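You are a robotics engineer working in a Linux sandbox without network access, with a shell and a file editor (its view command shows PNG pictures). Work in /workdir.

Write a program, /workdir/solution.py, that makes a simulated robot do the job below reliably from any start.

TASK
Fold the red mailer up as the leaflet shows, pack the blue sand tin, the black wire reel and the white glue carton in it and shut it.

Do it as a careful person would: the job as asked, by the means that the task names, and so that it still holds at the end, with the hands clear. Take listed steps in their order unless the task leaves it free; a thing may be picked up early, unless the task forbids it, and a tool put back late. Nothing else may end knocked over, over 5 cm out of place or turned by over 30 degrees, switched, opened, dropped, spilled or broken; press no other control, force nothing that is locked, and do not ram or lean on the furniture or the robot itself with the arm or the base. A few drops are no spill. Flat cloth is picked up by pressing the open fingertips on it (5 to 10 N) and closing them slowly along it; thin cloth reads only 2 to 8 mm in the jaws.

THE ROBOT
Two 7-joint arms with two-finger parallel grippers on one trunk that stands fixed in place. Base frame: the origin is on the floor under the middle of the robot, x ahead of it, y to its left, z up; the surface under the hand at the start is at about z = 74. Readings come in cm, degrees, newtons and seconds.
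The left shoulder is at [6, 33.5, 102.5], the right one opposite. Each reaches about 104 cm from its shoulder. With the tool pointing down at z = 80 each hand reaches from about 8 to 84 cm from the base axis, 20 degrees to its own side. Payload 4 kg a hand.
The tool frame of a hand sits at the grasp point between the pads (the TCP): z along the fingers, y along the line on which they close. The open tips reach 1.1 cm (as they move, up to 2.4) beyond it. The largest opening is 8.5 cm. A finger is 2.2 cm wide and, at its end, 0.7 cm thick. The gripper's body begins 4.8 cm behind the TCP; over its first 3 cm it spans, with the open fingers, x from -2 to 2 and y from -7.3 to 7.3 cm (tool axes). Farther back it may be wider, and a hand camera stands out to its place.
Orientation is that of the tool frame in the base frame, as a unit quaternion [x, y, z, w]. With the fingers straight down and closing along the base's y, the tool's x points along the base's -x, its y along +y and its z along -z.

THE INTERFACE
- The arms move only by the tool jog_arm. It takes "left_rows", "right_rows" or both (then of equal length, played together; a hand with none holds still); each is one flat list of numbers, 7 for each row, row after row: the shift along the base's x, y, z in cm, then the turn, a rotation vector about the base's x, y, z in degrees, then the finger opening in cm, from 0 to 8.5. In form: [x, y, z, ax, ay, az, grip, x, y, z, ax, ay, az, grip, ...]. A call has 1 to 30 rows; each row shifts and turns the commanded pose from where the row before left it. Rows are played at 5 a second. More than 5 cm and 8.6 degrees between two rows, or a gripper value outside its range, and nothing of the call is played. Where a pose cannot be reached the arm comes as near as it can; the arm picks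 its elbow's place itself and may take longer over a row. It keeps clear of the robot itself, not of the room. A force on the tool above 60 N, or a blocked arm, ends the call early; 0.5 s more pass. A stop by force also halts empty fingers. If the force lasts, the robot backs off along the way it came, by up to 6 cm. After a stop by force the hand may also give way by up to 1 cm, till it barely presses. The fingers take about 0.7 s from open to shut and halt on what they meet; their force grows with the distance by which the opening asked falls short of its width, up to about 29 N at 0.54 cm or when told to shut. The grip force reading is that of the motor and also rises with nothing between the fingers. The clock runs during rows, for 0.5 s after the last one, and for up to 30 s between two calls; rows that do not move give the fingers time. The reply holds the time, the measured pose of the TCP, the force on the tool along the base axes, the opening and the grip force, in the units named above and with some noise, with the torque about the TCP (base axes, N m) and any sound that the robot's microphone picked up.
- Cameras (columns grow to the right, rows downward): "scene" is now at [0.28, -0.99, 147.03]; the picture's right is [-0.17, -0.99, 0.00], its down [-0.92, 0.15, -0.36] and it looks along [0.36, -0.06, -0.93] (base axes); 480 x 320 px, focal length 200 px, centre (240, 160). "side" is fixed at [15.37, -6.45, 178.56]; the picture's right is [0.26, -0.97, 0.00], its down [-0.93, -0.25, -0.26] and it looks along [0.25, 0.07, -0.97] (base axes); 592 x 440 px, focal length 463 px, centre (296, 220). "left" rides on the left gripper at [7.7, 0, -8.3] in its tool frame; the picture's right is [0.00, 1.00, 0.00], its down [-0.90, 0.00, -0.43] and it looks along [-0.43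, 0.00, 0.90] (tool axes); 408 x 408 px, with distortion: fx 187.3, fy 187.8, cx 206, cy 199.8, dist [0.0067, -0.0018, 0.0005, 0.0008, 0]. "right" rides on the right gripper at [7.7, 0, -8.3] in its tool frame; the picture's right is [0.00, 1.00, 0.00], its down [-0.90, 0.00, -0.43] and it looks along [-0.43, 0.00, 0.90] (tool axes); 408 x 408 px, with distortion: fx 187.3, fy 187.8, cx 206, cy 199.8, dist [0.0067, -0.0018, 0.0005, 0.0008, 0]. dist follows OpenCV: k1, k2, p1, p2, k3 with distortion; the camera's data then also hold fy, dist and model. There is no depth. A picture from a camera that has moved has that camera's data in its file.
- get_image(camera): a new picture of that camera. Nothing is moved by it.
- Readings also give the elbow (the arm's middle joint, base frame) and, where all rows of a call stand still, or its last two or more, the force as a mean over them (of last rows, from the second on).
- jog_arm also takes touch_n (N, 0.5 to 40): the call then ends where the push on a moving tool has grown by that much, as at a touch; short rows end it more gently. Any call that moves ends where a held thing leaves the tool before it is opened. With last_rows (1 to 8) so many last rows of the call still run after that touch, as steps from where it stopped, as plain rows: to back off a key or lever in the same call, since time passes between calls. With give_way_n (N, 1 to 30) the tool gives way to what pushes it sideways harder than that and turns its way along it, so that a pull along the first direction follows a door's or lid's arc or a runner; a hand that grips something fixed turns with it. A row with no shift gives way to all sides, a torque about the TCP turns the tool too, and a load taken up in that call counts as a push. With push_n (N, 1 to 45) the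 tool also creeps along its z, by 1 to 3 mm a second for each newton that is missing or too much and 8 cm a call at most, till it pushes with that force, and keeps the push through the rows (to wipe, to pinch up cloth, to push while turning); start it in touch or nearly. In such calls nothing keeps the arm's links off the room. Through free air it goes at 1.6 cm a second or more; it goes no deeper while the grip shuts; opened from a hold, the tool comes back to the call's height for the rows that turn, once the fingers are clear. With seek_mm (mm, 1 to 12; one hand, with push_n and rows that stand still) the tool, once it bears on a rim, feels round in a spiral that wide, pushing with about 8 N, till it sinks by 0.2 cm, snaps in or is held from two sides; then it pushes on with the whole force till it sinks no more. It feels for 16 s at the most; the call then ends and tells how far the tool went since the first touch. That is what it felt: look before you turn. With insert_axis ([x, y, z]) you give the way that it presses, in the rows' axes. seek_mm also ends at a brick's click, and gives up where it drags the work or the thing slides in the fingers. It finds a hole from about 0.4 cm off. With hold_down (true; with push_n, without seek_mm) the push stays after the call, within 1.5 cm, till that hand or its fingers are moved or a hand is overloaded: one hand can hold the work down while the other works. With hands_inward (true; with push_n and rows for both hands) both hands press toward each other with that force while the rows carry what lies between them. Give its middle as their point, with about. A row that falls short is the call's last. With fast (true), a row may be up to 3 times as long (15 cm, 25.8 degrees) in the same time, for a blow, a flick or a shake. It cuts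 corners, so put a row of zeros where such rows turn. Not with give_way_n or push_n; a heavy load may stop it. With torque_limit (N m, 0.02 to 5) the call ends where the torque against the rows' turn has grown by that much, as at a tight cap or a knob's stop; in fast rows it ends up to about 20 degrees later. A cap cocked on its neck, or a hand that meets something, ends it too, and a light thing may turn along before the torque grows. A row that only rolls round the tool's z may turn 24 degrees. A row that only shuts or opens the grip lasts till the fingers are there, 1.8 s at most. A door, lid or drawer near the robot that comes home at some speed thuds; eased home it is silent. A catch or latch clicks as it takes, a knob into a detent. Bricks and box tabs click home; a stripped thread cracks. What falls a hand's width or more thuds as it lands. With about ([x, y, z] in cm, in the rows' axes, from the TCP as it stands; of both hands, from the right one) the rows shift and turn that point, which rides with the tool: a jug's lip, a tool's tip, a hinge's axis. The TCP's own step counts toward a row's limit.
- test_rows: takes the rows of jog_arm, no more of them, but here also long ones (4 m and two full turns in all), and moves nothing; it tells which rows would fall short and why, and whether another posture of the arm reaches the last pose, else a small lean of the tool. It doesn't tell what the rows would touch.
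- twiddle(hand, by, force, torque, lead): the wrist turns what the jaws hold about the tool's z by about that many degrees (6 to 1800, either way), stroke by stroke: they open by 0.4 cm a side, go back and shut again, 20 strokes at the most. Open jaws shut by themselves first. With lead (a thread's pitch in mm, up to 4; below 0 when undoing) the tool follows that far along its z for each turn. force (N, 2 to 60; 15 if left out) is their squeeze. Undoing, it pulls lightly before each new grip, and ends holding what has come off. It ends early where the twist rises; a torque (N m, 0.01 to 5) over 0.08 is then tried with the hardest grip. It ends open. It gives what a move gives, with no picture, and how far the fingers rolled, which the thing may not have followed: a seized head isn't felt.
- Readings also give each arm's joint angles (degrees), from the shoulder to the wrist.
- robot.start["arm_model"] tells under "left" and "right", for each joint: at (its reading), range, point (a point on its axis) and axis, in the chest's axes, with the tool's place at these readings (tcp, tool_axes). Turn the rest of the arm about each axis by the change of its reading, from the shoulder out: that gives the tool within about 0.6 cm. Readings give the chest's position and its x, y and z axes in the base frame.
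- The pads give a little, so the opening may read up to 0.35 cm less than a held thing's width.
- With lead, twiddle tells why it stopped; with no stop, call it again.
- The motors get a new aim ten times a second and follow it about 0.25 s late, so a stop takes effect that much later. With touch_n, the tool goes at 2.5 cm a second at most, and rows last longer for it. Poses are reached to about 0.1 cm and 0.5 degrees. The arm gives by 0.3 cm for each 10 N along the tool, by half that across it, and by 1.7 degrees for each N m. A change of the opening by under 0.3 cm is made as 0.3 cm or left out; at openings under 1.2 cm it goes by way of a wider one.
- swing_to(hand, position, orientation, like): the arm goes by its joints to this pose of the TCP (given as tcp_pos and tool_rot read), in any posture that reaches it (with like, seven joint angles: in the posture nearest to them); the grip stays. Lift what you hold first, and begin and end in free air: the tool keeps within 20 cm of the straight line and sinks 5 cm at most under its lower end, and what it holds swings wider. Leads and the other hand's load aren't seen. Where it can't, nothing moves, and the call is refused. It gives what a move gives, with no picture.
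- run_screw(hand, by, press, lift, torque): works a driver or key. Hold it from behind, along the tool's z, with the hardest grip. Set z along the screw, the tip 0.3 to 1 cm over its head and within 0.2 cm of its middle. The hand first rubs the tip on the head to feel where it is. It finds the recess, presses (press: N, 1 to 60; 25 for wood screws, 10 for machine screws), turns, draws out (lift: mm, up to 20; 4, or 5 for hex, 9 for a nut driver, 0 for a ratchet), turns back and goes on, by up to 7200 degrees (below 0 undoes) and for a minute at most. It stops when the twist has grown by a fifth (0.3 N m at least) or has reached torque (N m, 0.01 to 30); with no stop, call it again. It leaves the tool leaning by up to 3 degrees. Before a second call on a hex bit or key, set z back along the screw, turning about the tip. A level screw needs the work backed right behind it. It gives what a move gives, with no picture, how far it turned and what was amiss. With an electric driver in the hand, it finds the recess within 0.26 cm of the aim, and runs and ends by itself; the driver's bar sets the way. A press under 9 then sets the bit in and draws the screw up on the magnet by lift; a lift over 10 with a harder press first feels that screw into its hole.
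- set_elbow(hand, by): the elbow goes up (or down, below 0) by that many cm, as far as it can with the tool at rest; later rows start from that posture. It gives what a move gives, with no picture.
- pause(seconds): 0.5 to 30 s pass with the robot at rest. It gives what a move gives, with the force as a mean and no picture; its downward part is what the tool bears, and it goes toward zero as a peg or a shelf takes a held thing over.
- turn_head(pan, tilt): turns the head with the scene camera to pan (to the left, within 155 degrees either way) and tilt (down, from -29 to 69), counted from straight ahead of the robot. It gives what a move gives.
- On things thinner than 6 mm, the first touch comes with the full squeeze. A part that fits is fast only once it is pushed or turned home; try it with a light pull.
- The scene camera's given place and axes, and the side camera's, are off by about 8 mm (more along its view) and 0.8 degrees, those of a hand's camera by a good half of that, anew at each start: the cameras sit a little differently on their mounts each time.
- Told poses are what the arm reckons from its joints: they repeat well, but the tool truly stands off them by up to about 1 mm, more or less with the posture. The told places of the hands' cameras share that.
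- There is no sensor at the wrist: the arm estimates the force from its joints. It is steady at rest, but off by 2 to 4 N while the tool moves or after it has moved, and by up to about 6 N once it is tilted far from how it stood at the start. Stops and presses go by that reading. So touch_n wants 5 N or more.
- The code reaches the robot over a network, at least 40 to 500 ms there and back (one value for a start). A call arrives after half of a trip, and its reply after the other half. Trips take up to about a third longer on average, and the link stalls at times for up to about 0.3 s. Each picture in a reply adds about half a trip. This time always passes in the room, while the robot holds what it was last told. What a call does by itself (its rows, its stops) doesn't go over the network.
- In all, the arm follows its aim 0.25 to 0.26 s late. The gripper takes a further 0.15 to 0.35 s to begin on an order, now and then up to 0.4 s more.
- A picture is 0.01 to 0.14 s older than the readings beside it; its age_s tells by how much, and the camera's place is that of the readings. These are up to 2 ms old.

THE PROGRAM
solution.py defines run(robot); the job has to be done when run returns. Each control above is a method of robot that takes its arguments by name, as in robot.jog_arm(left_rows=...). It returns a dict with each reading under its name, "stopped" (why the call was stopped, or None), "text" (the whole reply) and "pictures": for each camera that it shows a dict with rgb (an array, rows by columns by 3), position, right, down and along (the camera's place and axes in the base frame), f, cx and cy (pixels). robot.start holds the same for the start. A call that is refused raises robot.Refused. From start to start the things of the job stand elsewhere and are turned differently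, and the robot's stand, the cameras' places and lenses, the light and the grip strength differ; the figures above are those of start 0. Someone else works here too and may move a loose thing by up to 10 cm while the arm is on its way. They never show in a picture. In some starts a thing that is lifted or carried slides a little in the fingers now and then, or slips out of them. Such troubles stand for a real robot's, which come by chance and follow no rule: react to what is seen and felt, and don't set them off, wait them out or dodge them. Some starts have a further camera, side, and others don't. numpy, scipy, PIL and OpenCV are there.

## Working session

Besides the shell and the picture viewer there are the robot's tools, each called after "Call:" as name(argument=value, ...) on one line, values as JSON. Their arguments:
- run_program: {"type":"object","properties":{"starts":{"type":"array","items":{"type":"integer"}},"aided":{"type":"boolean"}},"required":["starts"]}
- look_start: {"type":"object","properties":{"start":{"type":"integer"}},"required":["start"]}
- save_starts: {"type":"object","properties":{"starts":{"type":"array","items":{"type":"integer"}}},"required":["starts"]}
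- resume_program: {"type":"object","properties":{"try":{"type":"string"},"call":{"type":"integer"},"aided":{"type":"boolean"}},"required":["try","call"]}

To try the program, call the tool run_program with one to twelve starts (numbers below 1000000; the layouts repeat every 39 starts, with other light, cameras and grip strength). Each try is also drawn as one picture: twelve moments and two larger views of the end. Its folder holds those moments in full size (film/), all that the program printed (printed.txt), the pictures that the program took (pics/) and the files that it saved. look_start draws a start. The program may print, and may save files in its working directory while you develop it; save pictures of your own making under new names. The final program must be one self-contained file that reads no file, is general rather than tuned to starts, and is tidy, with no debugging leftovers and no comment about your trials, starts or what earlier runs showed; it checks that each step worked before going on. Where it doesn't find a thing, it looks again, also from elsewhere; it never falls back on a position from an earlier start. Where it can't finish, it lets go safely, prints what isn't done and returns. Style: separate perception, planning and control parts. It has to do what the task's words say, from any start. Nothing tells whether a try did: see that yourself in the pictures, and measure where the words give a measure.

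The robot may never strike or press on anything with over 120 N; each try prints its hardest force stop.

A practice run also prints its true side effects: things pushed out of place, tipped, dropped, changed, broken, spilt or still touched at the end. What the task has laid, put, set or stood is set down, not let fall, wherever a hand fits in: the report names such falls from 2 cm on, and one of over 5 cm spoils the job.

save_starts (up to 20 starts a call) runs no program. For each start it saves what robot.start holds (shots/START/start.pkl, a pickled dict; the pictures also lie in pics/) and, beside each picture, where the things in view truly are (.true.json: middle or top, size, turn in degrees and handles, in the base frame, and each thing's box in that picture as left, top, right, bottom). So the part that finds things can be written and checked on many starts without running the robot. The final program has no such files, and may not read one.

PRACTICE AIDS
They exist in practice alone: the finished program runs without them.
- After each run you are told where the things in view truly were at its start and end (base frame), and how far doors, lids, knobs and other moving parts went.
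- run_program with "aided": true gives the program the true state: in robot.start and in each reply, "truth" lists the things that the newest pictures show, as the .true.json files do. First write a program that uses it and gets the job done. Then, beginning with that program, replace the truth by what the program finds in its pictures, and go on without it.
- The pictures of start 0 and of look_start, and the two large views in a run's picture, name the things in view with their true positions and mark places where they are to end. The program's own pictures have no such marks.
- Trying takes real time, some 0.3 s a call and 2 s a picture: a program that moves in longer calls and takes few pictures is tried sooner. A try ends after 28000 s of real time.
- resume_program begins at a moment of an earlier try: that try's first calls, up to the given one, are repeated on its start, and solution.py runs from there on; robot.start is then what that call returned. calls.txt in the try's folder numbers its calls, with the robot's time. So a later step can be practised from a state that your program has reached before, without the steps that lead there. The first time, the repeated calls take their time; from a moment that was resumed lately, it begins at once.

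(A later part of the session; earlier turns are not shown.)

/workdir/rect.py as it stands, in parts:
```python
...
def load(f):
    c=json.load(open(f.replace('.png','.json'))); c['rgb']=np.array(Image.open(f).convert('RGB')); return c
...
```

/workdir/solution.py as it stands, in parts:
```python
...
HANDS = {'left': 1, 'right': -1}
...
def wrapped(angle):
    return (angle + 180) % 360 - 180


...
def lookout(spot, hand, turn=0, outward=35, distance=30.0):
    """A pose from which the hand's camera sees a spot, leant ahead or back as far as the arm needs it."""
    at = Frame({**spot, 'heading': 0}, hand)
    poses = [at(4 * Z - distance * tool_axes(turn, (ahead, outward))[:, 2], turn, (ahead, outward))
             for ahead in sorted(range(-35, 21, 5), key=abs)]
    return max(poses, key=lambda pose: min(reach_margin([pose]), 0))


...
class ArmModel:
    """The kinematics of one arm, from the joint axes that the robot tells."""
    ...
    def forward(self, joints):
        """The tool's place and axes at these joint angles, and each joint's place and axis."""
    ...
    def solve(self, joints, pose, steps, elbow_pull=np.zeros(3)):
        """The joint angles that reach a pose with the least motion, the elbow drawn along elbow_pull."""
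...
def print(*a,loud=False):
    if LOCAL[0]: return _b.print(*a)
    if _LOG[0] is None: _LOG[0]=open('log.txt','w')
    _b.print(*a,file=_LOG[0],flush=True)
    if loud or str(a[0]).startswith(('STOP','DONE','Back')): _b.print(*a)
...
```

Call:
run_program(starts=[22,34,8,13,9,28], aided=true)

```text
start 22: the program ran to its end; ended at 855 s after 339 calls; force stops 0; side effects: none; picture: runs/026_start22/film.png
truly, at the start (base frame, cm): red mailer middle [32.6, 15.4, 74.1], turned -84.0 degrees; blue sand tin middle [30.7, -17.6, 76.5], turned -67.0 degrees; red mailer inside top [33.0, 15.5, 74.3], turned -84.0 degrees; black wire reel middle [37.7, -14.6, 76.3], turned -67.0 degrees; white glue carton middle [44.2, -11.9, 76.3], turned -67.0 degrees; red mailer lid middle [49.4, 17.1, 74.1], turned to -0.0 degrees (shut 90.0, open 0.0); refill goods board middle [37.3, -14.8, 74.5], turned -67.0 degrees; red mailer left lid wing middle [48.5, 27.4, 74.1], turned to 0.0 degrees (shut 90.0, open 0.0); red mailer tuck flap middle [57.4, 17.9, 74.1], turned to -0.0 degrees (shut 90.0, open 0.0); red mailer back wall middle [41.1, 16.3, 74.1], turned to -0.0 degrees (shut 90.0, open 0.0); red mailer left back ear middle [39.8, 27.7, 74.1], turned to 0.0 degrees (shut 90.0, open 0.0); red mailer right lid wing middle [50.6, 6.9, 74.1], turned to 0.0 degrees (shut 90.0, open 0.0); red mailer right back ear middle [42.1, 4.9, 74.1], turned to 0.0 degrees (shut 90.0, open 0.0); mailer leaflet middle [75.1, 10.3, 87.3], turned -90.0 degrees; red mailer right inner wall middle [34.4, -3.1, 74.1], turned to 0.0 degrees (shut 90.0, open 0.0); red mailer left outer wall middle [31.4, 27.6, 74.1], turned to -0.0 degrees (shut 90.0, open 0.0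)
truly, at the end (base frame, cm): red mailer middle [49.0, 18.4, 74.1], turned 180.0 degrees; blue sand tin middle [44.8, 15.7, 75.8], turned 3.0 degrees; red mailer inside top [49.0, 18.0, 74.3], turned 180.0 degrees; black wire reel middle [51.5, 15.4, 75.6], turned 8.0 degrees; white glue carton middle [48.9, 20.4, 75.6], turned 0.0 degrees; red mailer back wall middle [49.0, 12.8, 77.1], turned to 91.1 degrees (shut 90.0, open 0.0); red mailer front wall middle [49.0, 24.1, 77.0], turned to 89.3 degrees (shut 90.0, open 0.0); red mailer tuck flap middle [49.0, 23.8, 76.9], turned to 88.3 degrees (shut 90.0, open 0.0); red mailer lid middle [49.0, 18.4, 79.7], turned to 91.3 degrees (shut 90.0, open 0.0); red mailer right wall top middle [40.0, 18.5, 80.0], turned to 88.3 degrees (shut 90.0, open 0.0); red mailer left wall top middle [58.0, 18.4, 80.0], turned to 83.5 degrees (shut 90.0, open 0.0); red mailer right front ear middle [40.0, 21.7, 76.9], turned to 89.5 degrees (shut 90.0, open 0.0); red mailer left front ear middle [58.0, 21.6, 76.9], turned to 89.5 degrees (shut 90.0, open 0.0); red mailer right back ear middle [40.0, 15.4, 76.9], turned to 89.5 degrees (shut 90.0, open 0.0); red mailer left back ear middle [58.0, 15.3, 76.9], turned to 89.5 degrees (shut 90.0, open 0.0); red mailer right lid wing middle [40.7, 18.4, 77.6], turned to 89.2 degrees (shut 90.0, open 0.0)
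truly, parts that move: red mailer lid turns from 90 (shut) to 0 (open) degrees: -0 at the start, -16.1 to 91.3 on the way, 91.3 at the end; red mailer left lid wing turns from 90 (shut) to 0 (open) degrees: 0 at the start, 0 to 155.4 on the way, 89.1 at the end; red mailer tuck flap turns from 90 (shut) to 0 (open) degrees: -0 at the start, -0 to 111.3 on the way, 88.3 at the end; red mailer back wall turns from 90 (shut) to 0 (open) degrees: -0 at the start, -0 to 162.9 on the way, 91.1 at the end; red mailer left back ear turns from 90 (shut) to 0 (open) degrees: 0 at the start, -78.8 to 151.2 on the way, 89.5 at the end; red mailer right lid wing turns from 90 (shut) to 0 (open) degrees: 0 at the start, -2.4 to 153.8 on the way, 89.2 at the end; red mailer right back ear turns from 90 (shut) to 0 (open) degrees: 0 at the start, -78.8 to 147.9 on the way, 89.5 at the end; red mailer right inner wall turns from 90 (shut) to 0 (open) degrees: 0 at the start, 0 to 108.9 on the way, 91 at the end
DONE t=853

start 34: the program ran to its end; ended at 859 s after 369 calls; force stops 0; side effects: none; picture: runs/026_start34/film.png
truly, at the start (base frame, cm): red mailer middle [63.1, 10.1, 74.1], turned -116.0 degrees; blue sand tin middle [67.9, -32.2, 76.5], turned 8.0 degrees; red mailer inside top [63.4, 9.9, 74.3], turned -116.0 degrees; black wire reel middle [66.9, -24.7, 76.3], turned 8.0 degrees; white glue carton middle [65.9, -17.6, 76.3], turned 8.0 degrees; red mailer front wall middle [55.4, 13.9, 74.1], turned to 0.0 degrees (shut 90.0, open 0.0); red mailer right front ear middle [50.4, 3.5, 74.1], turned to -0.0 degrees (shut 90.0, open 0.0); refill goods board middle [66.9, -25.1, 74.5], turned 8.0 degrees; red mailer right inner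 wall middle [54.8, -6.6, 74.1], turned to 0.0 degrees (shut 90.0, open 0.0); red mailer right outer wall middle [57.6, -0.9, 74.1], turned to -0.0 degrees (shut 90.0, open 0.0); red mailer left front ear middle [60.6, 24.1, 74.1], turned to -0.0 degrees (shut 90.0, open 0.0); red mailer right wall top middle [56.2, -3.8, 74.1], turned to 0.0 degrees (shut 90.0, open 0.0); red mailer left outer wall middle [68.5, 21.1, 74.1], turned to -0.0 degrees (shut 90.0, open 0.0); red mailer right back ear middle [65.5, -3.9, 74.1], turned to 0.0 degrees (shut 90.0, open 0.0); red mailer back wall middle [70.7, 6.3, 74.1], turned to -0.0 degrees (shut 90.0, open 0.0); red mailer left wall top middle [69.9, 24.0, 74.1], turned to 0.0 degrees (shut 90.0, open 0.0)
truly, at the end (base frame, cm): red mailer middle [59.6, 20.2, 74.1], turned -179.0 degrees; blue sand tin middle [55.2, 17.5, 75.8], turned 58.0 degrees; red mailer inside top [59.6, 19.8, 74.3], turned -179.0 degrees; black wire reel middle [62.1, 17.1, 75.6], turned 39.0 degrees; white glue carton middle [59.4, 21.5, 75.6], turned -6.0 degrees; red mailer back wall middle [59.7, 14.6, 77.1], turned to 91.2 degrees (shut 90.0, open 0.0); red mailer front wall middle [59.6, 25.8, 77.0], turned to 89.2 degrees (shut 90.0, open 0.0); red mailer tuck flap middle [59.6, 25.5, 76.9], turned to 88.4 degrees (shut 90.0, open 0.0); red mailer lid middle [59.6, 20.1, 79.7], turned to 91.2 degrees (shut 90.0, open 0.0); red mailer right wall top middle [50.6, 20.1, 80.0], turned to 83.8 degrees (shut 90.0, open 0.0); red mailer left wall top middle [68.7, 20.3, 80.0], turned to 84.1 degrees (shut 90.0, open 0.0); red mailer right back ear middle [50.7, 17.0, 76.9], turned to 89.5 degrees (shut 90.0, open 0.0); red mailer left front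 ear middle [68.6, 23.5, 77.0], turned to 89.5 degrees (shut 90.0, open 0.0); red mailer left back ear middle [68.7, 17.2, 76.9], turned to 89.5 degrees (shut 90.0, open 0.0); red mailer right front ear middle [50.6, 23.2, 77.0], turned to 89.5 degrees (shut 90.0, open 0.0); red mailer right lid wing middle [51.4, 20.0, 77.6], turned to 89.0 degrees (shut 90.0, open 0.0)
truly, parts that move: red mailer front wall turns from 90 (shut) to 0 (open) degrees: 0 at the start, 0 to 161.6 on the way, 89.2 at the end; red mailer right front ear turns from 90 (shut) to 0 (open) degrees: -0 at the start, -78.9 to 143.3 on the way, 89.5 at the end; red mailer right inner wall turns from 90 (shut) to 0 (open) degrees: 0 at the start, -10.5 to 110.6 on the way, 95.5 at the end; red mailer right outer wall turns from 90 (shut) to 0 (open) degrees: -0 at the start, -0.2 to 90.5 on the way, 89.5 at the end; red mailer left front ear turns from 90 (shut) to 0 (open) degrees: -0 at the start, -78.9 to 145 on the way, 89.5 at the end; red mailer right wall top turns from 90 (shut) to 0 (open) degrees: 0 at the start, -8.4 to 90.3 on the way, 83.8 at the end; red mailer left outer wall turns from 90 (shut) to 0 (open) degrees: -0 at the start, -0 to 90.5 on the way, 89.5 at the end; red mailer right back ear turns from 90 (shut) to 0 (open) degrees: 0 at the start, -78.1 to 149.3 on the way, 89.5 at the end
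Backing off: a hand met something
DONE t=858

start 8: the program ran to its end; ended at 19 s after 3 calls; force stops 0; side effects: none; picture: runs/026_start8/film.png
truly, at the start (base frame, cm): red mailer middle [30.5, 4.7, 74.1], turned -90.0 degrees; blue sand tin middle [37.7, -29.1, 76.5], turned -14.0 degrees; red mailer inside top [30.9, 4.7, 74.3], turned -90.0 degrees; black wire reel middle [39.5, -21.7, 76.3], turned -14.0 degrees; white glue carton middle [41.2, -14.8, 76.3], turned -14.0 degrees; red mailer left lid wing middle [47.6, 15.0, 74.1], turned to 0.0 degrees (shut 90.0, open 0.0); red mailer tuck flap middle [55.5, 4.7, 74.1], turned to -0.0 degrees (shut 90.0, open 0.0); red mailer lid middle [47.4, 4.7, 74.1], turned to -0.0 degrees (shut 90.0, open 0.0); mailer leaflet middle [75.6, 11.3, 87.3], turned -90.0 degrees; red mailer left back ear middle [38.9, 16.2, 74.1], turned to 0.0 degrees (shut 90.0, open 0.0); red mailer back wall middle [39.1, 4.7, 74.1], turned to -0.0 degrees (shut 90.0, open 0.0); red mailer right lid wing middle [47.5, -5.6, 74.1], turned to 0.0 degrees (shut 90.0, open 0.0); red mailer left outer wall middle [30.5, 17.0, 74.1], turned to -0.0 degrees (shut 90.0, open 0.0); red mailer right back ear middle [38.9, -6.8, 74.1], turned to 0.0 degrees (shut 90.0, open 0.0); red mailer left wall top middle [30.5, 20.2, 74.1], turned to 0.0 degrees (shut 90.0, open 0.0); red mailer left inner wall middle [30.5, 23.4, 74.1], turned to 0.0 degrees (shut 90.0, open 0.0)
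truly, at the end (base frame, cm): red mailer middle [30.5, 4.7, 74.1], turned -90.0 degrees; blue sand tin middle [37.7, -29.1, 76.5], turned -14.0 degrees; red mailer inside top [30.9, 4.7, 74.3], turned -90.0 degrees; black wire reel middle [39.5, -21.7, 76.3], turned -14.0 degrees; white glue carton middle [41.2, -14.8, 76.3], turned -14.0 degrees; refill goods board middle [39.4, -22.1, 74.5], turned -14.0 degrees; red mailer left inner wall middle [30.5, 23.4, 74.1], turned to 0.0 degrees (shut 90.0, open 0.0); red mailer right inner wall middle [30.4, -13.9, 74.1], turned to 0.0 degrees (shut 90.0, open 0.0); red mailer left wall top middle [30.5, 20.2, 74.1], turned to 0.0 degrees (shut 90.0, open 0.0); red mailer right wall top middle [30.5, -10.8, 74.1], turned to 0.0 degrees (shut 90.0, open 0.0); red mailer left outer wall middle [30.5, 17.0, 74.1], turned to -0.0 degrees (shut 90.0, open 0.0); red mailer right back ear middle [38.9, -6.8, 74.1], turned to 0.0 degrees (shut 90.0, open 0.0); red mailer right outer wall middle [30.5, -7.5, 74.1], turned to -0.0 degrees (shut 90.0, open 0.0); red mailer left back ear middle [38.9, 16.2, 74.1], turned to 0.0 degrees (shut 90.0, open 0.0); red mailer left front ear middle [22.1, 16.2, 74.1], turned to -0.0 degrees (shut 90.0, open 0.0); red mailer right lid wing middle [47.5, -5.6, 74.1], turned to 0.0 degrees (shut 90.0, open 0.0)
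truly, parts that move: red mailer left lid wing turns from 90 (shut) to 0 (open) degrees: 0 at the start, 0 to 0 on the way, 0 at the end; red mailer tuck flap turns from 90 (shut) to 0 (open) degrees: -0 at the start, -0 to -0 on the way, -0 at the end; red mailer lid turns from 90 (shut) to 0 (open) degrees: -0 at the start, -0 to -0 on the way, -0 at the end; red mailer left back ear turns from 90 (shut) to 0 (open) degrees: 0 at the start, 0 to 0 on the way, 0 at the end; red mailer back wall turns from 90 (shut) to 0 (open) degrees: -0 at the start, -0 to -0 on the way, -0 at the end; red mailer right lid wing turns from 90 (shut) to 0 (open) degrees: 0 at the start, 0 to 0 on the way, 0 at the end; red mailer left outer wall turns from 90 (shut) to 0 (open) degrees: -0 at the start, -0 to -0 on the way, -0 at the end; red mailer right back ear turns from 90 (shut) to 0 (open) degrees: 0 at the start, 0 to 0 on the way, 0 at the end
STOPPED stopped (right hand): the arm was blocked (upper arm on something outside); the commanded pose is now the measured one

start 13: the program ran to its end; ended at 732 s after 330 calls; force stops 0; side effects: none; picture: runs/026_start13/film.png
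truly, at the start (base frame, cm): red mailer middle [31.9, 16.1, 74.1], turned -92.0 degrees; blue sand tin middle [33.5, -12.9, 76.5], turned 178.0 degrees; red mailer inside top [32.3, 16.1, 74.3], turned -92.0 degrees; black wire reel middle [33.3, -20.5, 76.3], turned 178.0 degrees; white glue carton middle [33.1, -27.6, 76.3], turned 178.0 degrees; red mailer lid middle [48.8, 15.5, 74.1], turned to -0.0 degrees (shut 90.0, open 0.0); red mailer tuck flap middle [56.8, 15.3, 74.1], turned to -0.0 degrees (shut 90.0, open 0.0); red mailer left lid wing middle [49.2, 25.8, 74.1], turned to 0.0 degrees (shut 90.0, open 0.0); red mailer back wall middle [40.4, 15.8, 74.1], turned to -0.0 degrees (shut 90.0, open 0.0); red mailer right lid wing middle [48.6, 5.2, 74.1], turned to 0.0 degrees (shut 90.0, open 0.0); red mailer left back ear middle [40.7, 27.3, 74.1], turned to 0.0 degrees (shut 90.0, open 0.0); mailer leaflet middle [75.6, 12.6, 87.3], turned -91.0 degrees; red mailer right back ear middle [39.9, 4.3, 74.1], turned to 0.0 degrees (shut 90.0, open 0.0); refill goods board middle [33.3, -20.1, 74.5], turned 178.0 degrees; red mailer left outer wall middle [32.3, 28.3, 74.1], turned to -0.0 degrees (shut 90.0, open 0.0); red mailer left wall top middle [32.4, 31.6, 74.1], turned to 0.0 degrees (shut 90.0, open 0.0)
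truly, at the end (base frame, cm): red mailer middle [49.1, 16.0, 74.1], turned -180.0 degrees; blue sand tin middle [45.1, 13.3, 75.8], turned -132.0 degrees; red mailer inside top [49.1, 15.6, 74.3], turned -180.0 degrees; black wire reel middle [51.7, 13.0, 75.6], turned -131.0 degrees; white glue carton middle [49.1, 18.0, 75.6], turned 180.0 degrees; red mailer front wall middle [49.1, 21.7, 77.0], turned to 89.3 degrees (shut 90.0, open 0.0); red mailer back wall middle [49.1, 10.4, 77.1], turned to 91.1 degrees (shut 90.0, open 0.0); red mailer tuck flap middle [49.1, 21.4, 76.9], turned to 88.2 degrees (shut 90.0, open 0.0); red mailer lid middle [49.1, 15.9, 79.7], turned to 91.3 degrees (shut 90.0, open 0.0); red mailer left wall top middle [58.1, 16.1, 80.0], turned to 86.6 degrees (shut 90.0, open 0.0); red mailer right wall top middle [40.1, 15.9, 79.9], turned to 92.5 degrees (shut 90.0, open 0.0); red mailer left front ear middle [58.1, 19.2, 76.9], turned to 89.5 degrees (shut 90.0, open 0.0); red mailer right front ear middle [40.1, 19.1, 76.9], turned to 89.5 degrees (shut 90.0, open 0.0); red mailer right back ear middle [40.1, 12.8, 76.9], turned to 89.5 degrees (shut 90.0, open 0.0); red mailer left back ear middle [58.1, 12.9, 76.9], turned to 89.5 degrees (shut 90.0, open 0.0); red mailer left lid wing middle [57.3, 16.0, 77.6], turned to 89.4 degrees (shut 90.0, open 0.0)
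truly, parts that move: red mailer lid turns from 90 (shut) to 0 (open) degrees: -0 at the start, -12.5 to 91.4 on the way, 91.3 at the end; red mailer tuck flap turns from 90 (shut) to 0 (open) degrees: -0 at the start, -0 to 111.3 on the way, 88.2 at the end; red mailer left lid wing turns from 90 (shut) to 0 (open) degrees: 0 at the start, 0 to 154.1 on the way, 89.4 at the end; red mailer back wall turns from 90 (shut) to 0 (open) degrees: -0 at the start, -0 to 160.8 on the way, 91.1 at the end; red mailer right lid wing turns from 90 (shut) to 0 (open) degrees: 0 at the start, -4.3 to 154.4 on the way, 89.4 at the end; red mailer left back ear turns from 90 (shut) to 0 (open) degrees: 0 at the start, -73.5 to 151.4 on the way, 89.5 at the end; red mailer right back ear turns from 90 (shut) to 0 (open) degrees: 0 at the start, -73.5 to 148.6 on the way, 89.5 at the end; red mailer left outer wall turns from 90 (shut) to 0 (open) degrees: -0 at the start, -0 to 90.5 on the way, 89.5 at the end
DONE t=731

start 9: the program ran to its end; ended at 823 s after 322 calls; force stops 0; side effects: none; picture: runs/026_start9/film.png
truly, at the start (base frame, cm): red mailer middle [35.8, 6.2, 74.1], turned -101.0 degrees; blue sand tin middle [44.9, -22.1, 76.5], turned 95.0 degrees; red mailer inside top [36.2, 6.1, 74.3], turned -101.0 degrees; black wire reel middle [37.4, -22.7, 76.3], turned 95.0 degrees; white glue carton middle [30.3, -23.4, 76.3], turned 95.0 degrees; red mailer left lid wing middle [54.5, 13.0, 74.1], turned to 0.0 degrees (shut 90.0, open 0.0); red mailer left back ear middle [46.3, 15.8, 74.1], turned to 0.0 degrees (shut 90.0, open 0.0); red mailer lid middle [52.4, 2.9, 74.1], turned to -0.0 degrees (shut 90.0, open 0.0);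 red mailer back wall middle [44.2, 4.6, 74.1], turned to -0.0 degrees (shut 90.0, open 0.0); red mailer left outer wall middle [38.2, 18.2, 74.1], turned to -0.0 degrees (shut 90.0, open 0.0); red mailer left wall top middle [38.8, 21.4, 74.1], turned to 0.0 degrees (shut 90.0, open 0.0); red mailer tuck flap middle [60.3, 1.4, 74.1], turned to -0.0 degrees (shut 90.0, open 0.0); red mailer left inner wall middle [39.4, 24.5, 74.1], turned to 0.0 degrees (shut 90.0, open 0.0); mailer leaflet middle [80.7, 7.9, 87.3], turned -89.0 degrees; red mailer right lid wing middle [50.5, -7.2, 74.1], turned to 0.0 degrees (shut 90.0, open 0.0); red mailer left front ear middle [29.8, 19.1, 74.1], turned to -0.0 degrees (shut 90.0, open 0.0)
truly, at the end (base frame, cm): red mailer middle [49.1, 12.0, 74.1], turned -179.0 degrees; blue sand tin middle [45.0, 9.3, 75.8], turned 167.0 degrees; red mailer inside top [49.1, 11.6, 74.3], turned -179.0 degrees; black wire reel middle [51.6, 9.4, 75.6], turned 166.0 degrees; white glue carton middle [48.9, 14.3, 75.6], turned -179.0 degrees; red mailer back wall middle [49.2, 6.4, 77.1], turned to 91.2 degrees (shut 90.0, open 0.0); red mailer front wall middle [49.1, 17.7, 77.0], turned to 89.2 degrees (shut 90.0, open 0.0); red mailer tuck flap middle [49.1, 17.4, 76.9], turned to 88.3 degrees (shut 90.0, open 0.0); red mailer lid middle [49.1, 12.0, 79.7], turned to 91.2 degrees (shut 90.0, open 0.0); red mailer right wall top middle [40.1, 11.9, 80.0], turned to 89.9 degrees (shut 90.0, open 0.0); red mailer left wall top middle [58.2, 12.1, 80.0], turned to 85.8 degrees (shut 90.0, open 0.0); red mailer left front ear middle [58.1, 15.3, 76.9], turned to 89.5 degrees (shut 90.0, open 0.0); red mailer right back ear middle [40.2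, 8.8, 76.9], turned to 89.5 degrees (shut 90.0, open 0.0); red mailer left back ear middle [58.2, 9.0, 76.9], turned to 89.5 degrees (shut 90.0, open 0.0); red mailer right front ear middle [40.1, 15.1, 76.9], turned to 89.5 degrees (shut 90.0, open 0.0); red mailer right lid wing middle [40.9, 11.9, 77.6], turned to 88.9 degrees (shut 90.0, open 0.0)
truly, parts that move: red mailer left lid wing turns from 90 (shut) to 0 (open) degrees: 0 at the start, 0 to 155.4 on the way, 90.5 at the end; red mailer left back ear turns from 90 (shut) to 0 (open) degrees: 0 at the start, -78.7 to 152.4 on the way, 89.5 at the end; red mailer lid turns from 90 (shut) to 0 (open) degrees: -0 at the start, -15.3 to 91.3 on the way, 91.2 at the end; red mailer back wall turns from 90 (shut) to 0 (open) degrees: -0 at the start, -0 to 162.4 on the way, 91.2 at the end; red mailer left outer wall turns from 90 (shut) to 0 (open) degrees: -0 at the start, -0 to 90.5 on the way, 89.5 at the end; red mailer left wall top turns from 90 (shut) to 0 (open) degrees: 0 at the start, 0 to 99.3 on the way, 85.8 at the end; red mailer tuck flap turns from 90 (shut) to 0 (open) degrees: -0 at the start, -0 to 111.5 on the way, 88.3 at the end; red mailer left inner wall turns from 90 (shut) to 0 (open) degrees: 0 at the start, 0 to 108.9 on the way, 93.5 at the end
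DONE t=822

start 28: the program ran to its end; ended at 613 s after 314 calls; force stops 0; side effects: none; picture: runs/026_start28/film.png
truly, at the start (base frame, cm): red mailer middle [61.8, 15.1, 74.1], turned -104.0 degrees; blue sand tin middle [68.1, -16.6, 76.5], turned 144.0 degrees; red mailer inside top [62.2, 15.0, 74.3], turned -104.0 degrees; black wire reel middle [63.6, -22.7, 76.3], turned 144.0 degrees; white glue carton middle [59.4, -28.5, 76.3], turned 144.0 degrees; refill goods board middle [63.8, -22.4, 74.5], turned 144.0 degrees; red mailer right front ear middle [50.8, 6.1, 74.1], turned to -0.0 degrees (shut 90.0, open 0.0); red mailer front wall middle [53.5, 17.2, 74.1], turned to 0.0 degrees (shut 90.0, open 0.0); red mailer right inner wall middle [57.1, -3.0, 74.1], turned to 0.0 degrees (shut 90.0, open 0.0); red mailer right outer wall middle [58.7, 3.3, 74.1], turned to -0.0 degrees (shut 90.0, open 0.0); red mailer right wall top middle [57.9, 0.1, 74.1], turned to 0.0 degrees (shut 90.0, open 0.0); red mailer left front ear middle [56.5, 28.3, 74.1], turned to -0.0 degrees (shut 90.0, open 0.0); red mailer right back ear middle [67.1, 1.9, 74.1], turned to 0.0 degrees (shut 90.0, open 0.0); red mailer left outer wall middle [64.8, 27.0, 74.1], turned to -0.0 degrees (shut 90.0, open 0.0); red mailer back wall middle [70.1, 13.0, 74.1], turned to -0.0 degrees (shut 90.0, open 0.0); red mailer left wall top middle [65.6, 30.1, 74.1], turned to 0.0 degrees (shut 90.0, open 0.0)
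truly, at the end (base frame, cm): red mailer middle [55.9, 4.5, 74.1], turned 90.0 degrees; blue sand tin middle [68.1, -16.6, 76.5], turned 144.0 degrees; red mailer inside top [55.5, 4.5, 74.3], turned 90.0 degrees; black wire reel middle [63.6, -22.7, 76.3], turned 144.0 degrees; white glue carton middle [59.4, -28.5, 76.3], turned 144.0 degrees; red mailer right lid wing middle [50.4, 14.9, 85.5], turned to 0.4 degrees (shut 90.0, open 0.0); red mailer left lid wing middle [50.3, -5.8, 85.5], turned to 0.7 degrees (shut 90.0, open 0.0); red mailer tuck flap middle [50.4, 4.5, 93.5], turned to 0.3 degrees (shut 90.0, open 0.0); red mailer right wall top middle [56.0, 13.5, 80.0], turned to 89.8 degrees (shut 90.0, open 0.0); red mailer left wall top middle [55.9, -4.5, 80.0], turned to 84.7 degrees (shut 90.0, open 0.0); red mailer lid middle [50.3, 4.5, 85.4], turned to -0.4 degrees (shut 90.0, open 0.0); red mailer right outer wall middle [56.0, 13.9, 77.1], turned to 89.5 degrees (shut 90.0, open 0.0); red mailer left outer wall middle [55.9, -4.8, 77.1], turned to 89.5 degrees (shut 90.0, open 0.0); red mailer right inner wall middle [56.0, 13.2, 77.1], turned to 89.5 degrees (shut 90.0, open 0.0); red mailer left inner wall middle [55.9, -4.1, 77.2], turned to 94.6 degrees (shut 90.0, open 0.0); red mailer right back ear middle [52.8, 13.5, 76.9], turned to 89.5 degrees (shut 90.0, open 0.0)
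truly, parts that move: red mailer right front ear turns from 90 (shut) to 0 (open) degrees: -0 at the start, -78.9 to 145.6 on the way, 89.5 at the end; red mailer front wall turns from 90 (shut) to 0 (open) degrees: 0 at the start, 0 to 161.6 on the way, 90.2 at the end; red mailer right inner wall turns from 90 (shut) to 0 (open) degrees: 0 at the start, -0.1 to 110.4 on the way, 89.5 at the end; red mailer right outer wall turns from 90 (shut) to 0 (open) degrees: -0 at the start, -0.2 to 90.5 on the way, 89.5 at the end; red mailer right wall top turns from 90 (shut) to 0 (open) degrees: 0 at the start, -0.1 to 99.5 on the way, 89.8 at the end; red mailer left front ear turns from 90 (shut) to 0 (open) degrees: -0 at the start, -78.9 to 146.8 on the way, 89.5 at the end; red mailer right back ear turns from 90 (shut) to 0 (open) degrees: 0 at the start, -78 to 151.2 on the way, 89.5 at the end; red mailer left outer wall turns from 90 (shut) to 0 (open) degrees: -0 at the start, -0 to 90.5 on the way, 89.5 at the end
Backing off: a hand fell short
Backing off: a hand fell short
Backing off: a hand fell short
Backing off: a hand fell short
Backing off: a hand fell short
Backing off: a hand fell short
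STOPPED it did not work in 6 tries
```

```bash
cd /workdir; cat runs/026_start8/log.txt; cat runs/026_start8/calls.txt | cut -c1-400; echo; grep -v '^    [0-9]' runs/026_start28/log.txt | sed -n '/\[7\]/,$p' | head -40 | cut -c1-330
```

```text
[0] find the mailer t=0
   t=10 swing left
   t=17 swing right STOP stopped (right hand): the arm was blocked (upper arm on something outs
STOPPED stopped (right hand): the arm was blocked (upper arm on something outside); the commanded pose is now the measured one
    0 t=19 L(2.7,22.1,26.2)F(0,-2,1) R(6.2,-22.1,26.2)F(2,0,1)
1 9.7 s swing_to
2 17.1 s swing_to
3 18.9 s jog_arm

[7] pack the blue sand tin t=457
  tin c0.15 [50.8 15.3 75. ] s=0.00 err[-17.26  31.94   0.05]
 see2 t=474 (55.9,4.5,180) q=0.75 err(-0.03,0.03,-0.2) fw=89/90
  tin c0.2 [ 68.2 -16.7  75. ] s=0.90 err[ 0.1  -0.1   0.05]
  reel c0.2 [ 63.8 -22.7  75. ] s=0.65 err[0.2 0.  0. ]
  carton c0.2 [ 59.6 -28.5  75. ] s=0.73 err[0.2 0.  0. ] -2
   t=488 right hand out of reach, approached as far as the arm can: row 3 (row 3: joint 4 at its end (1 is at the shoulder); short by 0.8 cm and 0.0 degrees)
Backing off: a hand fell short
   elbow right t=489 [ 45 -21 113] [ 17  75  13   3  -3 109  56]
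   t=490 right hand out of reach, approached as far as the arm can: row 1 (row 1: joint 4 at its end (1 is at the shoulder); short by 0.6 cm and 0.0 degrees)
   elbow right t=490 [ 45 -22 113] [ 17  76  13   1  -3 109  56]
   elbow right t=493 [ 45 -22 113] [ 17  76  13   1  -3 109  56]
   t=494 right hand out of reach, approached as far as the arm can: row 2 (row 2: joint 4 at its end (1 is at the shoulder); short by 1.0 cm and 0.0 degrees)
 see2 t=498 (55.2,4.5,180) q=0.77 err(-0.70,0.02,-0.3) 
  tin c0.15 [50.9  6.4 75. ] s=0.00 err[-17.18  23.03   0.05]
  tin c0.2 [ 68.2 -16.7  75. ] s=0.90 err[ 0.1  -0.1   0.05]
  reel c0.2 [ 63.8 -22.7  75. ] s=0.63 err[0.2 0.  0. ]
  carton c0.2 [ 59.6 -28.5  75. ] s=0.74 err[0.2 0.  0. ] -2
   t=510 right hand out of reach, approached as far as the arm can: row 3 (row 3: joint 4 at its end (1 is at the shoulder); short by 0.8 cm and 0.0 degrees)
Backing off: a hand fell short
   elbow right t=510 [ 45 -22 113] [ 17  76   4   1   6 110  56]
   t=511 right hand out of reach, approached as far as the arm can: row 1 (row 1: joint 4 at its end (1 is at the shoulder); short by 0.6 cm and 0.0 degrees)
   elbow right t=514 [ 45 -22 113] [ 17  76   4   1   6 109  56]
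   t=515 right hand out of reach, approached as far as the arm can: row 2 (row 2: joint 4 at its end (1 is at the shoulder); short by 1.0 cm and 0.0 degrees)
 see2 t=518 (55.3,4.5,180) q=0.76 err(-0.58,0.02,-0.3) 
  tin c0.15 [51.   6.4 75. ] s=0.00 err[-17.07  23.03   0.05]
  tin c0.2 [ 68.2 -16.7  75. ] s=0.90 err[ 0.1  -0.1   0.05]
  reel c0.2 [ 63.8 -22.7  75. ] s=0.65 err[0.2 0.  0. ]
  carton c0.2 [ 59.6 -28.5  75. ] s=0.73 err[0.2 0.  0. ] -2
   t=532 right hand out of reach, approached as far as the arm can: row 3 (row 3: joint 4 at its end (1 is at the shoulder); short by 0.6 cm and 0.0 degrees)
Backing off: a hand fell short
   elbow right t=532 [ 45 -22 114] [ 17  74  -3   5  13 107  55]
   t=533 right hand out of reach, approached as far as the arm can: row 1 (row 1: joint 4 at its end (1 is at the shoulder); short by 0.6 cm and 1.0 degrees)
   elbow right t=536 [ 45 -22 113] [ 17  76   0   2  10 109  56]
   t=537 right hand out of reach, approached as far as the arm can: row 1 (row 1: joint 4 at its end (1 is at the shoulder); short by 1.0 cm and 0.0 degrees)
 see2 t=540 (55.3,4.5,180) q=0.78 err(-0.61,0.01,-0.3) 
  tin c0.15 [51.   6.4 75. ] s=0.00 err[-17.09  23.03   0.05]
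  tin c0.2 [ 68.2 -16.7  75. ] s=0.90 err[ 0.1  -0.1   0.05]
  reel c0.2 [ 63.8 -22.7  75. ] s=0.66 err[0.2 0.  0. ]
  carton c0.2 [ 59.6 -28.5  75. ] s=0.74 err[0.2 0.  0. ] -2
```

View /workdir/runs/026_start8/film.png

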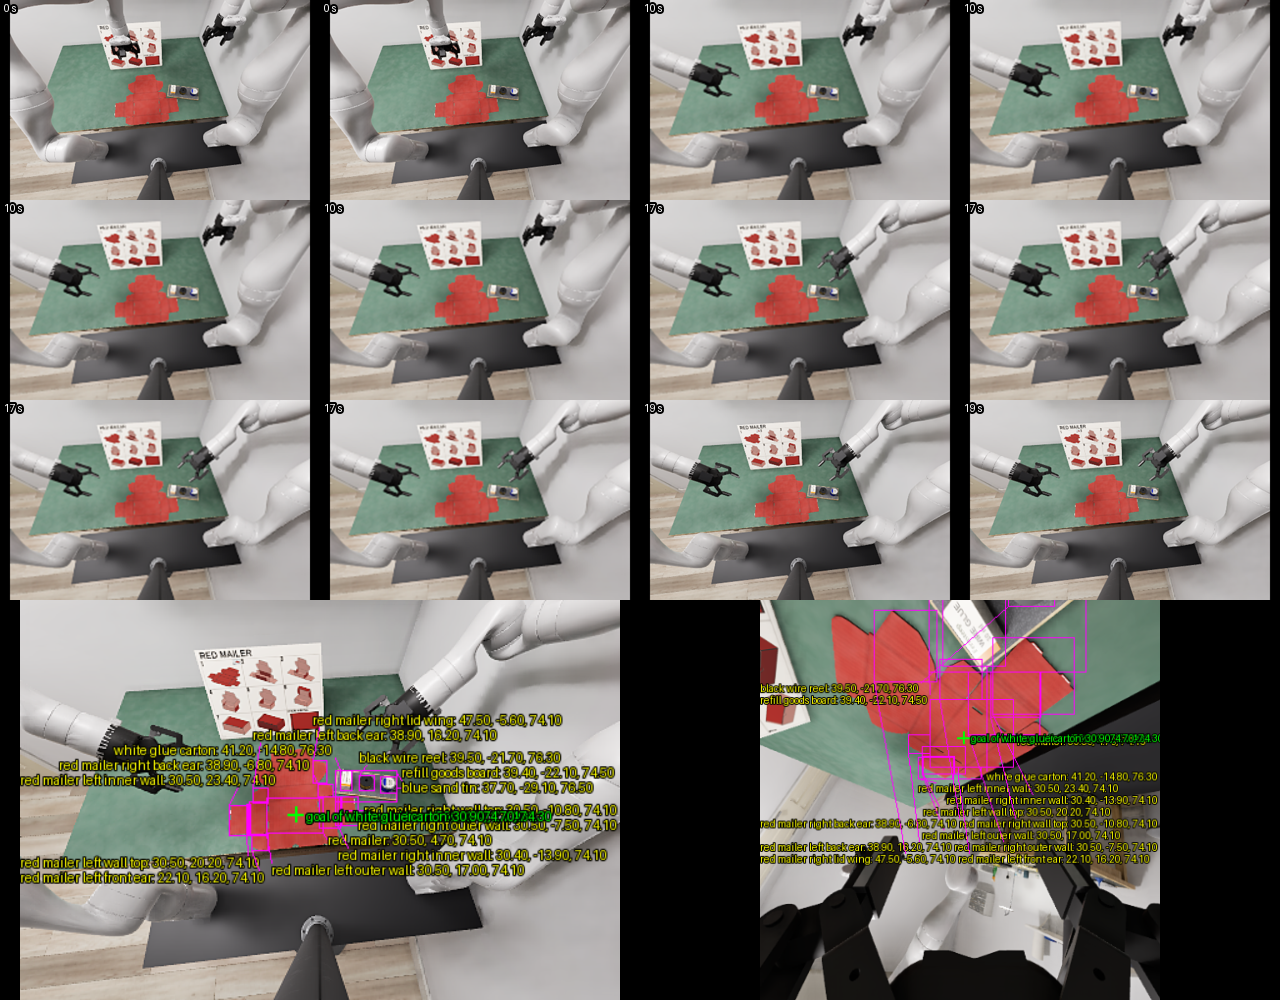

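```bash
cd /workdir; ls runs/026_start8/ runs/026_start8/pics | head -30; cat > /tmp/e1.py <<'E'
import pickle,sys,numpy as np
sys.path.insert(0,'/workdir')
import solution as S
for k in range(39):
    st=pickle.load(open(f'/workdir/shots/{k}/start.pkl','rb'))
    import json,glob
    tr=None
    for f in glob.glob(f'/workdir/shots/{k}/**/*scene*.true.json',recursive=True):
        tr=json.load(open(f))
    th=tr if isinstance(tr,list) else tr.get('things',tr)
    m=[t for t in th if t['name']=='red mailer']
    if not m: print(k,'none'); continue
    m=m[0]; mailer={'x':m['centre'][0],'y':m['centre'][1],'heading':m['yaw']+90}
    mod=S.ArmModel(st,'right'); pose=S.lookout(mailer,'right',50,45)
    j=mod.solve(S.ELBOW_UP,pose,200,S.Z+0.3*S.HANDS['right']*S.Y)
    pts=mod.forward(j)[2]
    print(k,np.round([mailer['x'],mailer['y']]),'elbow',np.round(pts[3]),'wrist',np.round(pts[5]),np.round(S.wrapped(j)),'start',np.round(st['right_joint angles']),np.round(st['right_elbow']))
E
python /tmp/e1.py
```

```text
runs/026_start8/:
calls.txt
film
film.png
log.txt
pics
printed.txt
solution.py
state0.pkl

runs/026_start8/pics:
000_left.json
000_left.png
000_right.json
000_right.png
000_scene.json
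000_scene.png
000_side.json
000_side.png
0 [34. 18.] elbow [ 19. -40. 142.] wrist [ 40. -27. 123.] [-26.  21. -47. 115. -41.  48. -38.] start [-21.  27. -55.  79.  22.  85. 147.] [ 23. -40. 140.]
1 [50. 18.] elbow [ 26. -39. 139.] wrist [ 50. -27. 123.] [-14.  30. -32.  97. -37.  52. -41.] start [-16.  31. -49.  87.  24.  73. 144.] [ 26. -39. 139.]
2 [63. 14.] elbow [ 34. -38. 133.] wrist [ 63. -31. 123.] [-10.  43. -23.  70. -32.  67. -44.] start [-25.  26. -56.  81.  21.  84. 149.] [ 22. -41. 141.]
3 [43.  3.] elbow [ 18. -45. 141.] wrist [ 43. -42. 123.] [-44.  25. -41. 108. -33.  62. -27.] start [-48.  33. -86.  87.  33.  90. 142.] [ 20. -50. 138.]
4 [42. 12.] elbow [ 18. -42. 142.] wrist [ 42. -32. 123.] [-34.  22. -46. 113. -38.  50. -34.] start [-27.  19. -46.  89.  14.  78. 161.] [ 17. -40. 142.]
5 [60. 14.] elbow [ 32. -39. 135.] wrist [ 60. -31. 123.] [-11.  40. -24.  76. -33.  64. -43.] start [  24.   38.   53.   77.  -30.   80. -152.] [ 30. -23. 135.]
6 [52. 14.] elbow [ 26. -40. 139.] wrist [ 52. -31. 123.] [-19.  31. -31.  95. -36.  56. -38.] start [-27.  25. -57.  81.  21.  86. 151.] [ 21. -42. 141.]
7 [50. 17.] elbow [ 26. -39. 139.] wrist [ 51. -28. 123.] [-15.  30. -32.  97. -37.  53. -40.] start [ -7.  19. -44.  86.  13.  81. 143.] [ 19. -35. 142.]
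8 [30.  5.] elbow [ 17. -45. 141.] wrist [ 42. -39. 122.] [-44.  23. -44. 113. -31.  66. -29.] start [  30.   26.   53.   82.  -21.   82. -157.] [ 23. -24. 140.]
9 [36.  6.] elbow [ 17. -45. 141.] wrist [ 41. -38. 123.] [-44.  23. -46. 113. -33.  61. -30.] start [  30.   28.   65.   85.  -26.   83. -145.] [ 24. -23. 139.]
10 [39. 12.] elbow [ 17. -43. 142.] wrist [ 39. -33. 123.] [-40.  21. -51. 117. -39.  49. -33.] start [  33.   33.   52.   82.  -26.   78. -159.] [ 26. -21. 138.]
11 [34. 13.] elbow [ 17. -42. 142.] wrist [ 40. -31. 123.] [-36.  21. -50. 116. -38.  53. -35.] start [-20.  32. -48.  85.  24.  74. 150.] [ 26. -41. 138.]
12 [45. 14.] elbow [ 22. -41. 141.] wrist [ 45. -31. 123.] [-25.  25. -39. 107. -38.  51. -36.] start [-27.  26. -56.  88.  22.  78. 149.] [ 22. -42. 140.]
13 [32. 16.] elbow [ 21. -40. 141.] wrist [ 43. -28. 122.] [-23.  24. -41. 111. -38.  56. -38.] start [-15.  31. -52.  82.  24.  79. 143.] [ 26. -39. 139.]
14 [44. 16.] elbow [ 21. -41. 141.] wrist [ 44. -29. 123.] [-24.  24. -40. 108. -39.  49. -37.] start [-27.  19. -46.  89.  14.  78. 160.] [ 18. -40. 142.]
15 [53. 12.] elbow [ 27. -41. 138.] wrist [ 53. -33. 123.] [-19.  33. -30.  91. -35.  59. -38.] start [-21.  31. -38.  82.  19.  73. 162.] [ 26. -41. 139.]
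16 [40.  1.] elbow [ 15. -46. 142.] wrist [ 40. -44. 123.] [-54.  22. -47. 113. -32.  63. -24.] start [  18.   25.   57.   86.  -21.   81. -141.] [ 24. -28. 140.]
17 [52.  8.] elbow [ 26. -43. 138.] wrist [ 52. -37. 123.] [-25.  32. -31.  93. -34.  61. -35.] start [-27.  25. -56.  85.  21.  81. 150.] [ 21. -42. 141.]
18 [43. 19.] elbow [ 21. -39. 141.] wrist [ 43. -26. 123.] [-19.  24. -41. 109. -41.  45. -39.] start [-25.  19. -41.  94.  13.  72. 162.] [ 18. -39. 142.]
19 [39. 13.] elbow [ 17. -43. 142.] wrist [ 39. -32. 123.] [-39.  20. -52. 117. -39.  49. -33.] start [  37.   22.   58.   90.  -19.   79. -158.] [ 19. -24. 141.]
20 [40.  8.] elbow [ 16. -44. 142.] wrist [ 40. -37. 123.] [-46.  21. -51. 116. -36.  55. -29.] start [  20.   27.   48.   93.  -21.   70. -147.] [ 24. -27. 140.]
21 [45. 12.] elbow [ 21. -42. 141.] wrist [ 45. -33. 123.] [-30.  25. -40. 107. -37.  53. -34.] start [-23.  32. -58.  88.  28.  75. 142.] [ 26. -42. 138.]
22 [33. 15.] elbow [ 21. -40. 141.] wrist [ 44. -29. 122.] [-24.  24. -40. 110. -37.  57. -38.] start [ -6.  35. -44.  82.  25.  73. 139.] [ 29. -36. 137.]
23 [45. 16.] elbow [ 22. -40. 141.] wrist [ 45. -29. 123.] [-23.  25. -39. 107. -39.  49. -37.] start [-24.  27. -56.  83.  22.  82. 148.] [ 22. -41. 140.]
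24 [53. 14.] elbow [ 27. -40. 138.] wrist [ 53. -31. 123.] [-17.  32. -30.  93. -35.  57. -39.] start [-23.  32. -41.  80.  21.  76. 161.] [ 26. -42. 138.]
25 [45. 18.] elbow [ 23. -39. 141.] wrist [ 45. -27. 123.] [-19.  25. -38. 106. -39.  48. -39.] start [-24.  28. -57.  85.  24.  80. 146.] [ 23. -42. 140.]
26 [35. 17.] elbow [ 19. -41. 142.] wrist [ 40. -28. 123.] [-28.  21. -47. 115. -40.  50. -38.] start [-22.  29. -55.  85.  24.  78. 146.] [ 24. -41. 140.]
27 [44. 11.] elbow [ 20. -43. 141.] wrist [ 44. -34. 123.] [-32.  24. -42. 109. -37.  53. -33.] start [-22.  21. -43.  90.  15.  75. 157.] [ 20. -39. 142.]
28 [62. 15.] elbow [ 34. -38. 134.] wrist [ 62. -30. 123.] [ -9.  42. -23.  72. -33.  65. -45.] start [-26.  27. -55.  90.  23.  75. 148.] [ 23. -42. 140.]
29 [34. 10.] elbow [ 16. -43. 142.] wrist [ 39. -34. 123.] [-42.  21. -51. 117. -36.  56. -32.] start [  25.   39.   53.   77.  -31.   79. -152.] [ 31. -22. 135.]
30 [40.  4.] elbow [ 16. -45. 142.] wrist [ 40. -41. 123.] [-50.  22. -47. 113. -34.  60. -26.] start [  24.   37.   53.   76.  -29.   80. -152.] [ 30. -23. 136.]
31 [33.  9.] elbow [ 20. -43. 141.] wrist [ 44. -35. 122.] [-33.  25. -41. 109. -33.  63. -33.] start [-27.  20. -48.  85.  15.  82. 158.] [ 18. -40. 142.]
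32 [49. 17.] elbow [ 25. -39. 139.] wrist [ 49. -28. 123.] [-16.  29. -33.  99. -37.  52. -40.] start [-24.  27. -58.  82.  23.  84. 147.] [ 23. -42. 140.]
33 [36. 19.] elbow [ 21. -39. 141.] wrist [ 42. -26. 123.] [-20.  23. -42. 111. -40.  49. -40.] start [-11.  18. -47.  86.  13.  82. 143.] [ 18. -36. 143.]
34 [63. 10.] elbow [ 34. -40. 133.] wrist [ 63. -35. 123.] [-13.  43. -22.  69. -32.  70. -42.] start [-22.  21. -42.  90.  15.  74. 157.] [ 20. -39. 142.]
35 [32. 10.] elbow [ 20. -43. 141.] wrist [ 43. -34. 122.] [-33.  24. -42. 111. -34.  62. -34.] start [  29.   24.   44.   94.  -18.   69. -162.] [ 22. -25. 141.]
36 [35. -1.] elbow [ 15. -46. 141.] wrist [ 40. -45. 123.] [-53.  23. -44. 111. -29.  69. -23.] start [-106.  -30.  -67.  124.  -29.   71. -128.] [ 11. -12. 139.]
37 [34. 11.] elbow [ 17. -43. 142.] wrist [ 40. -34. 123.] [-40.  21. -50. 116. -36.  55. -33.] start [-28.  18. -45.  90.  13.  78. 162.] [ 17. -40. 143.]
38 [55. 11.] elbow [ 28. -41. 137.] wrist [ 55. -34. 123.] [-19.  34. -29.  89. -34.  61. -38.] start [  27.   43.   67.   80.  -39.   83. -141.] [ 32. -21. 133.]
```

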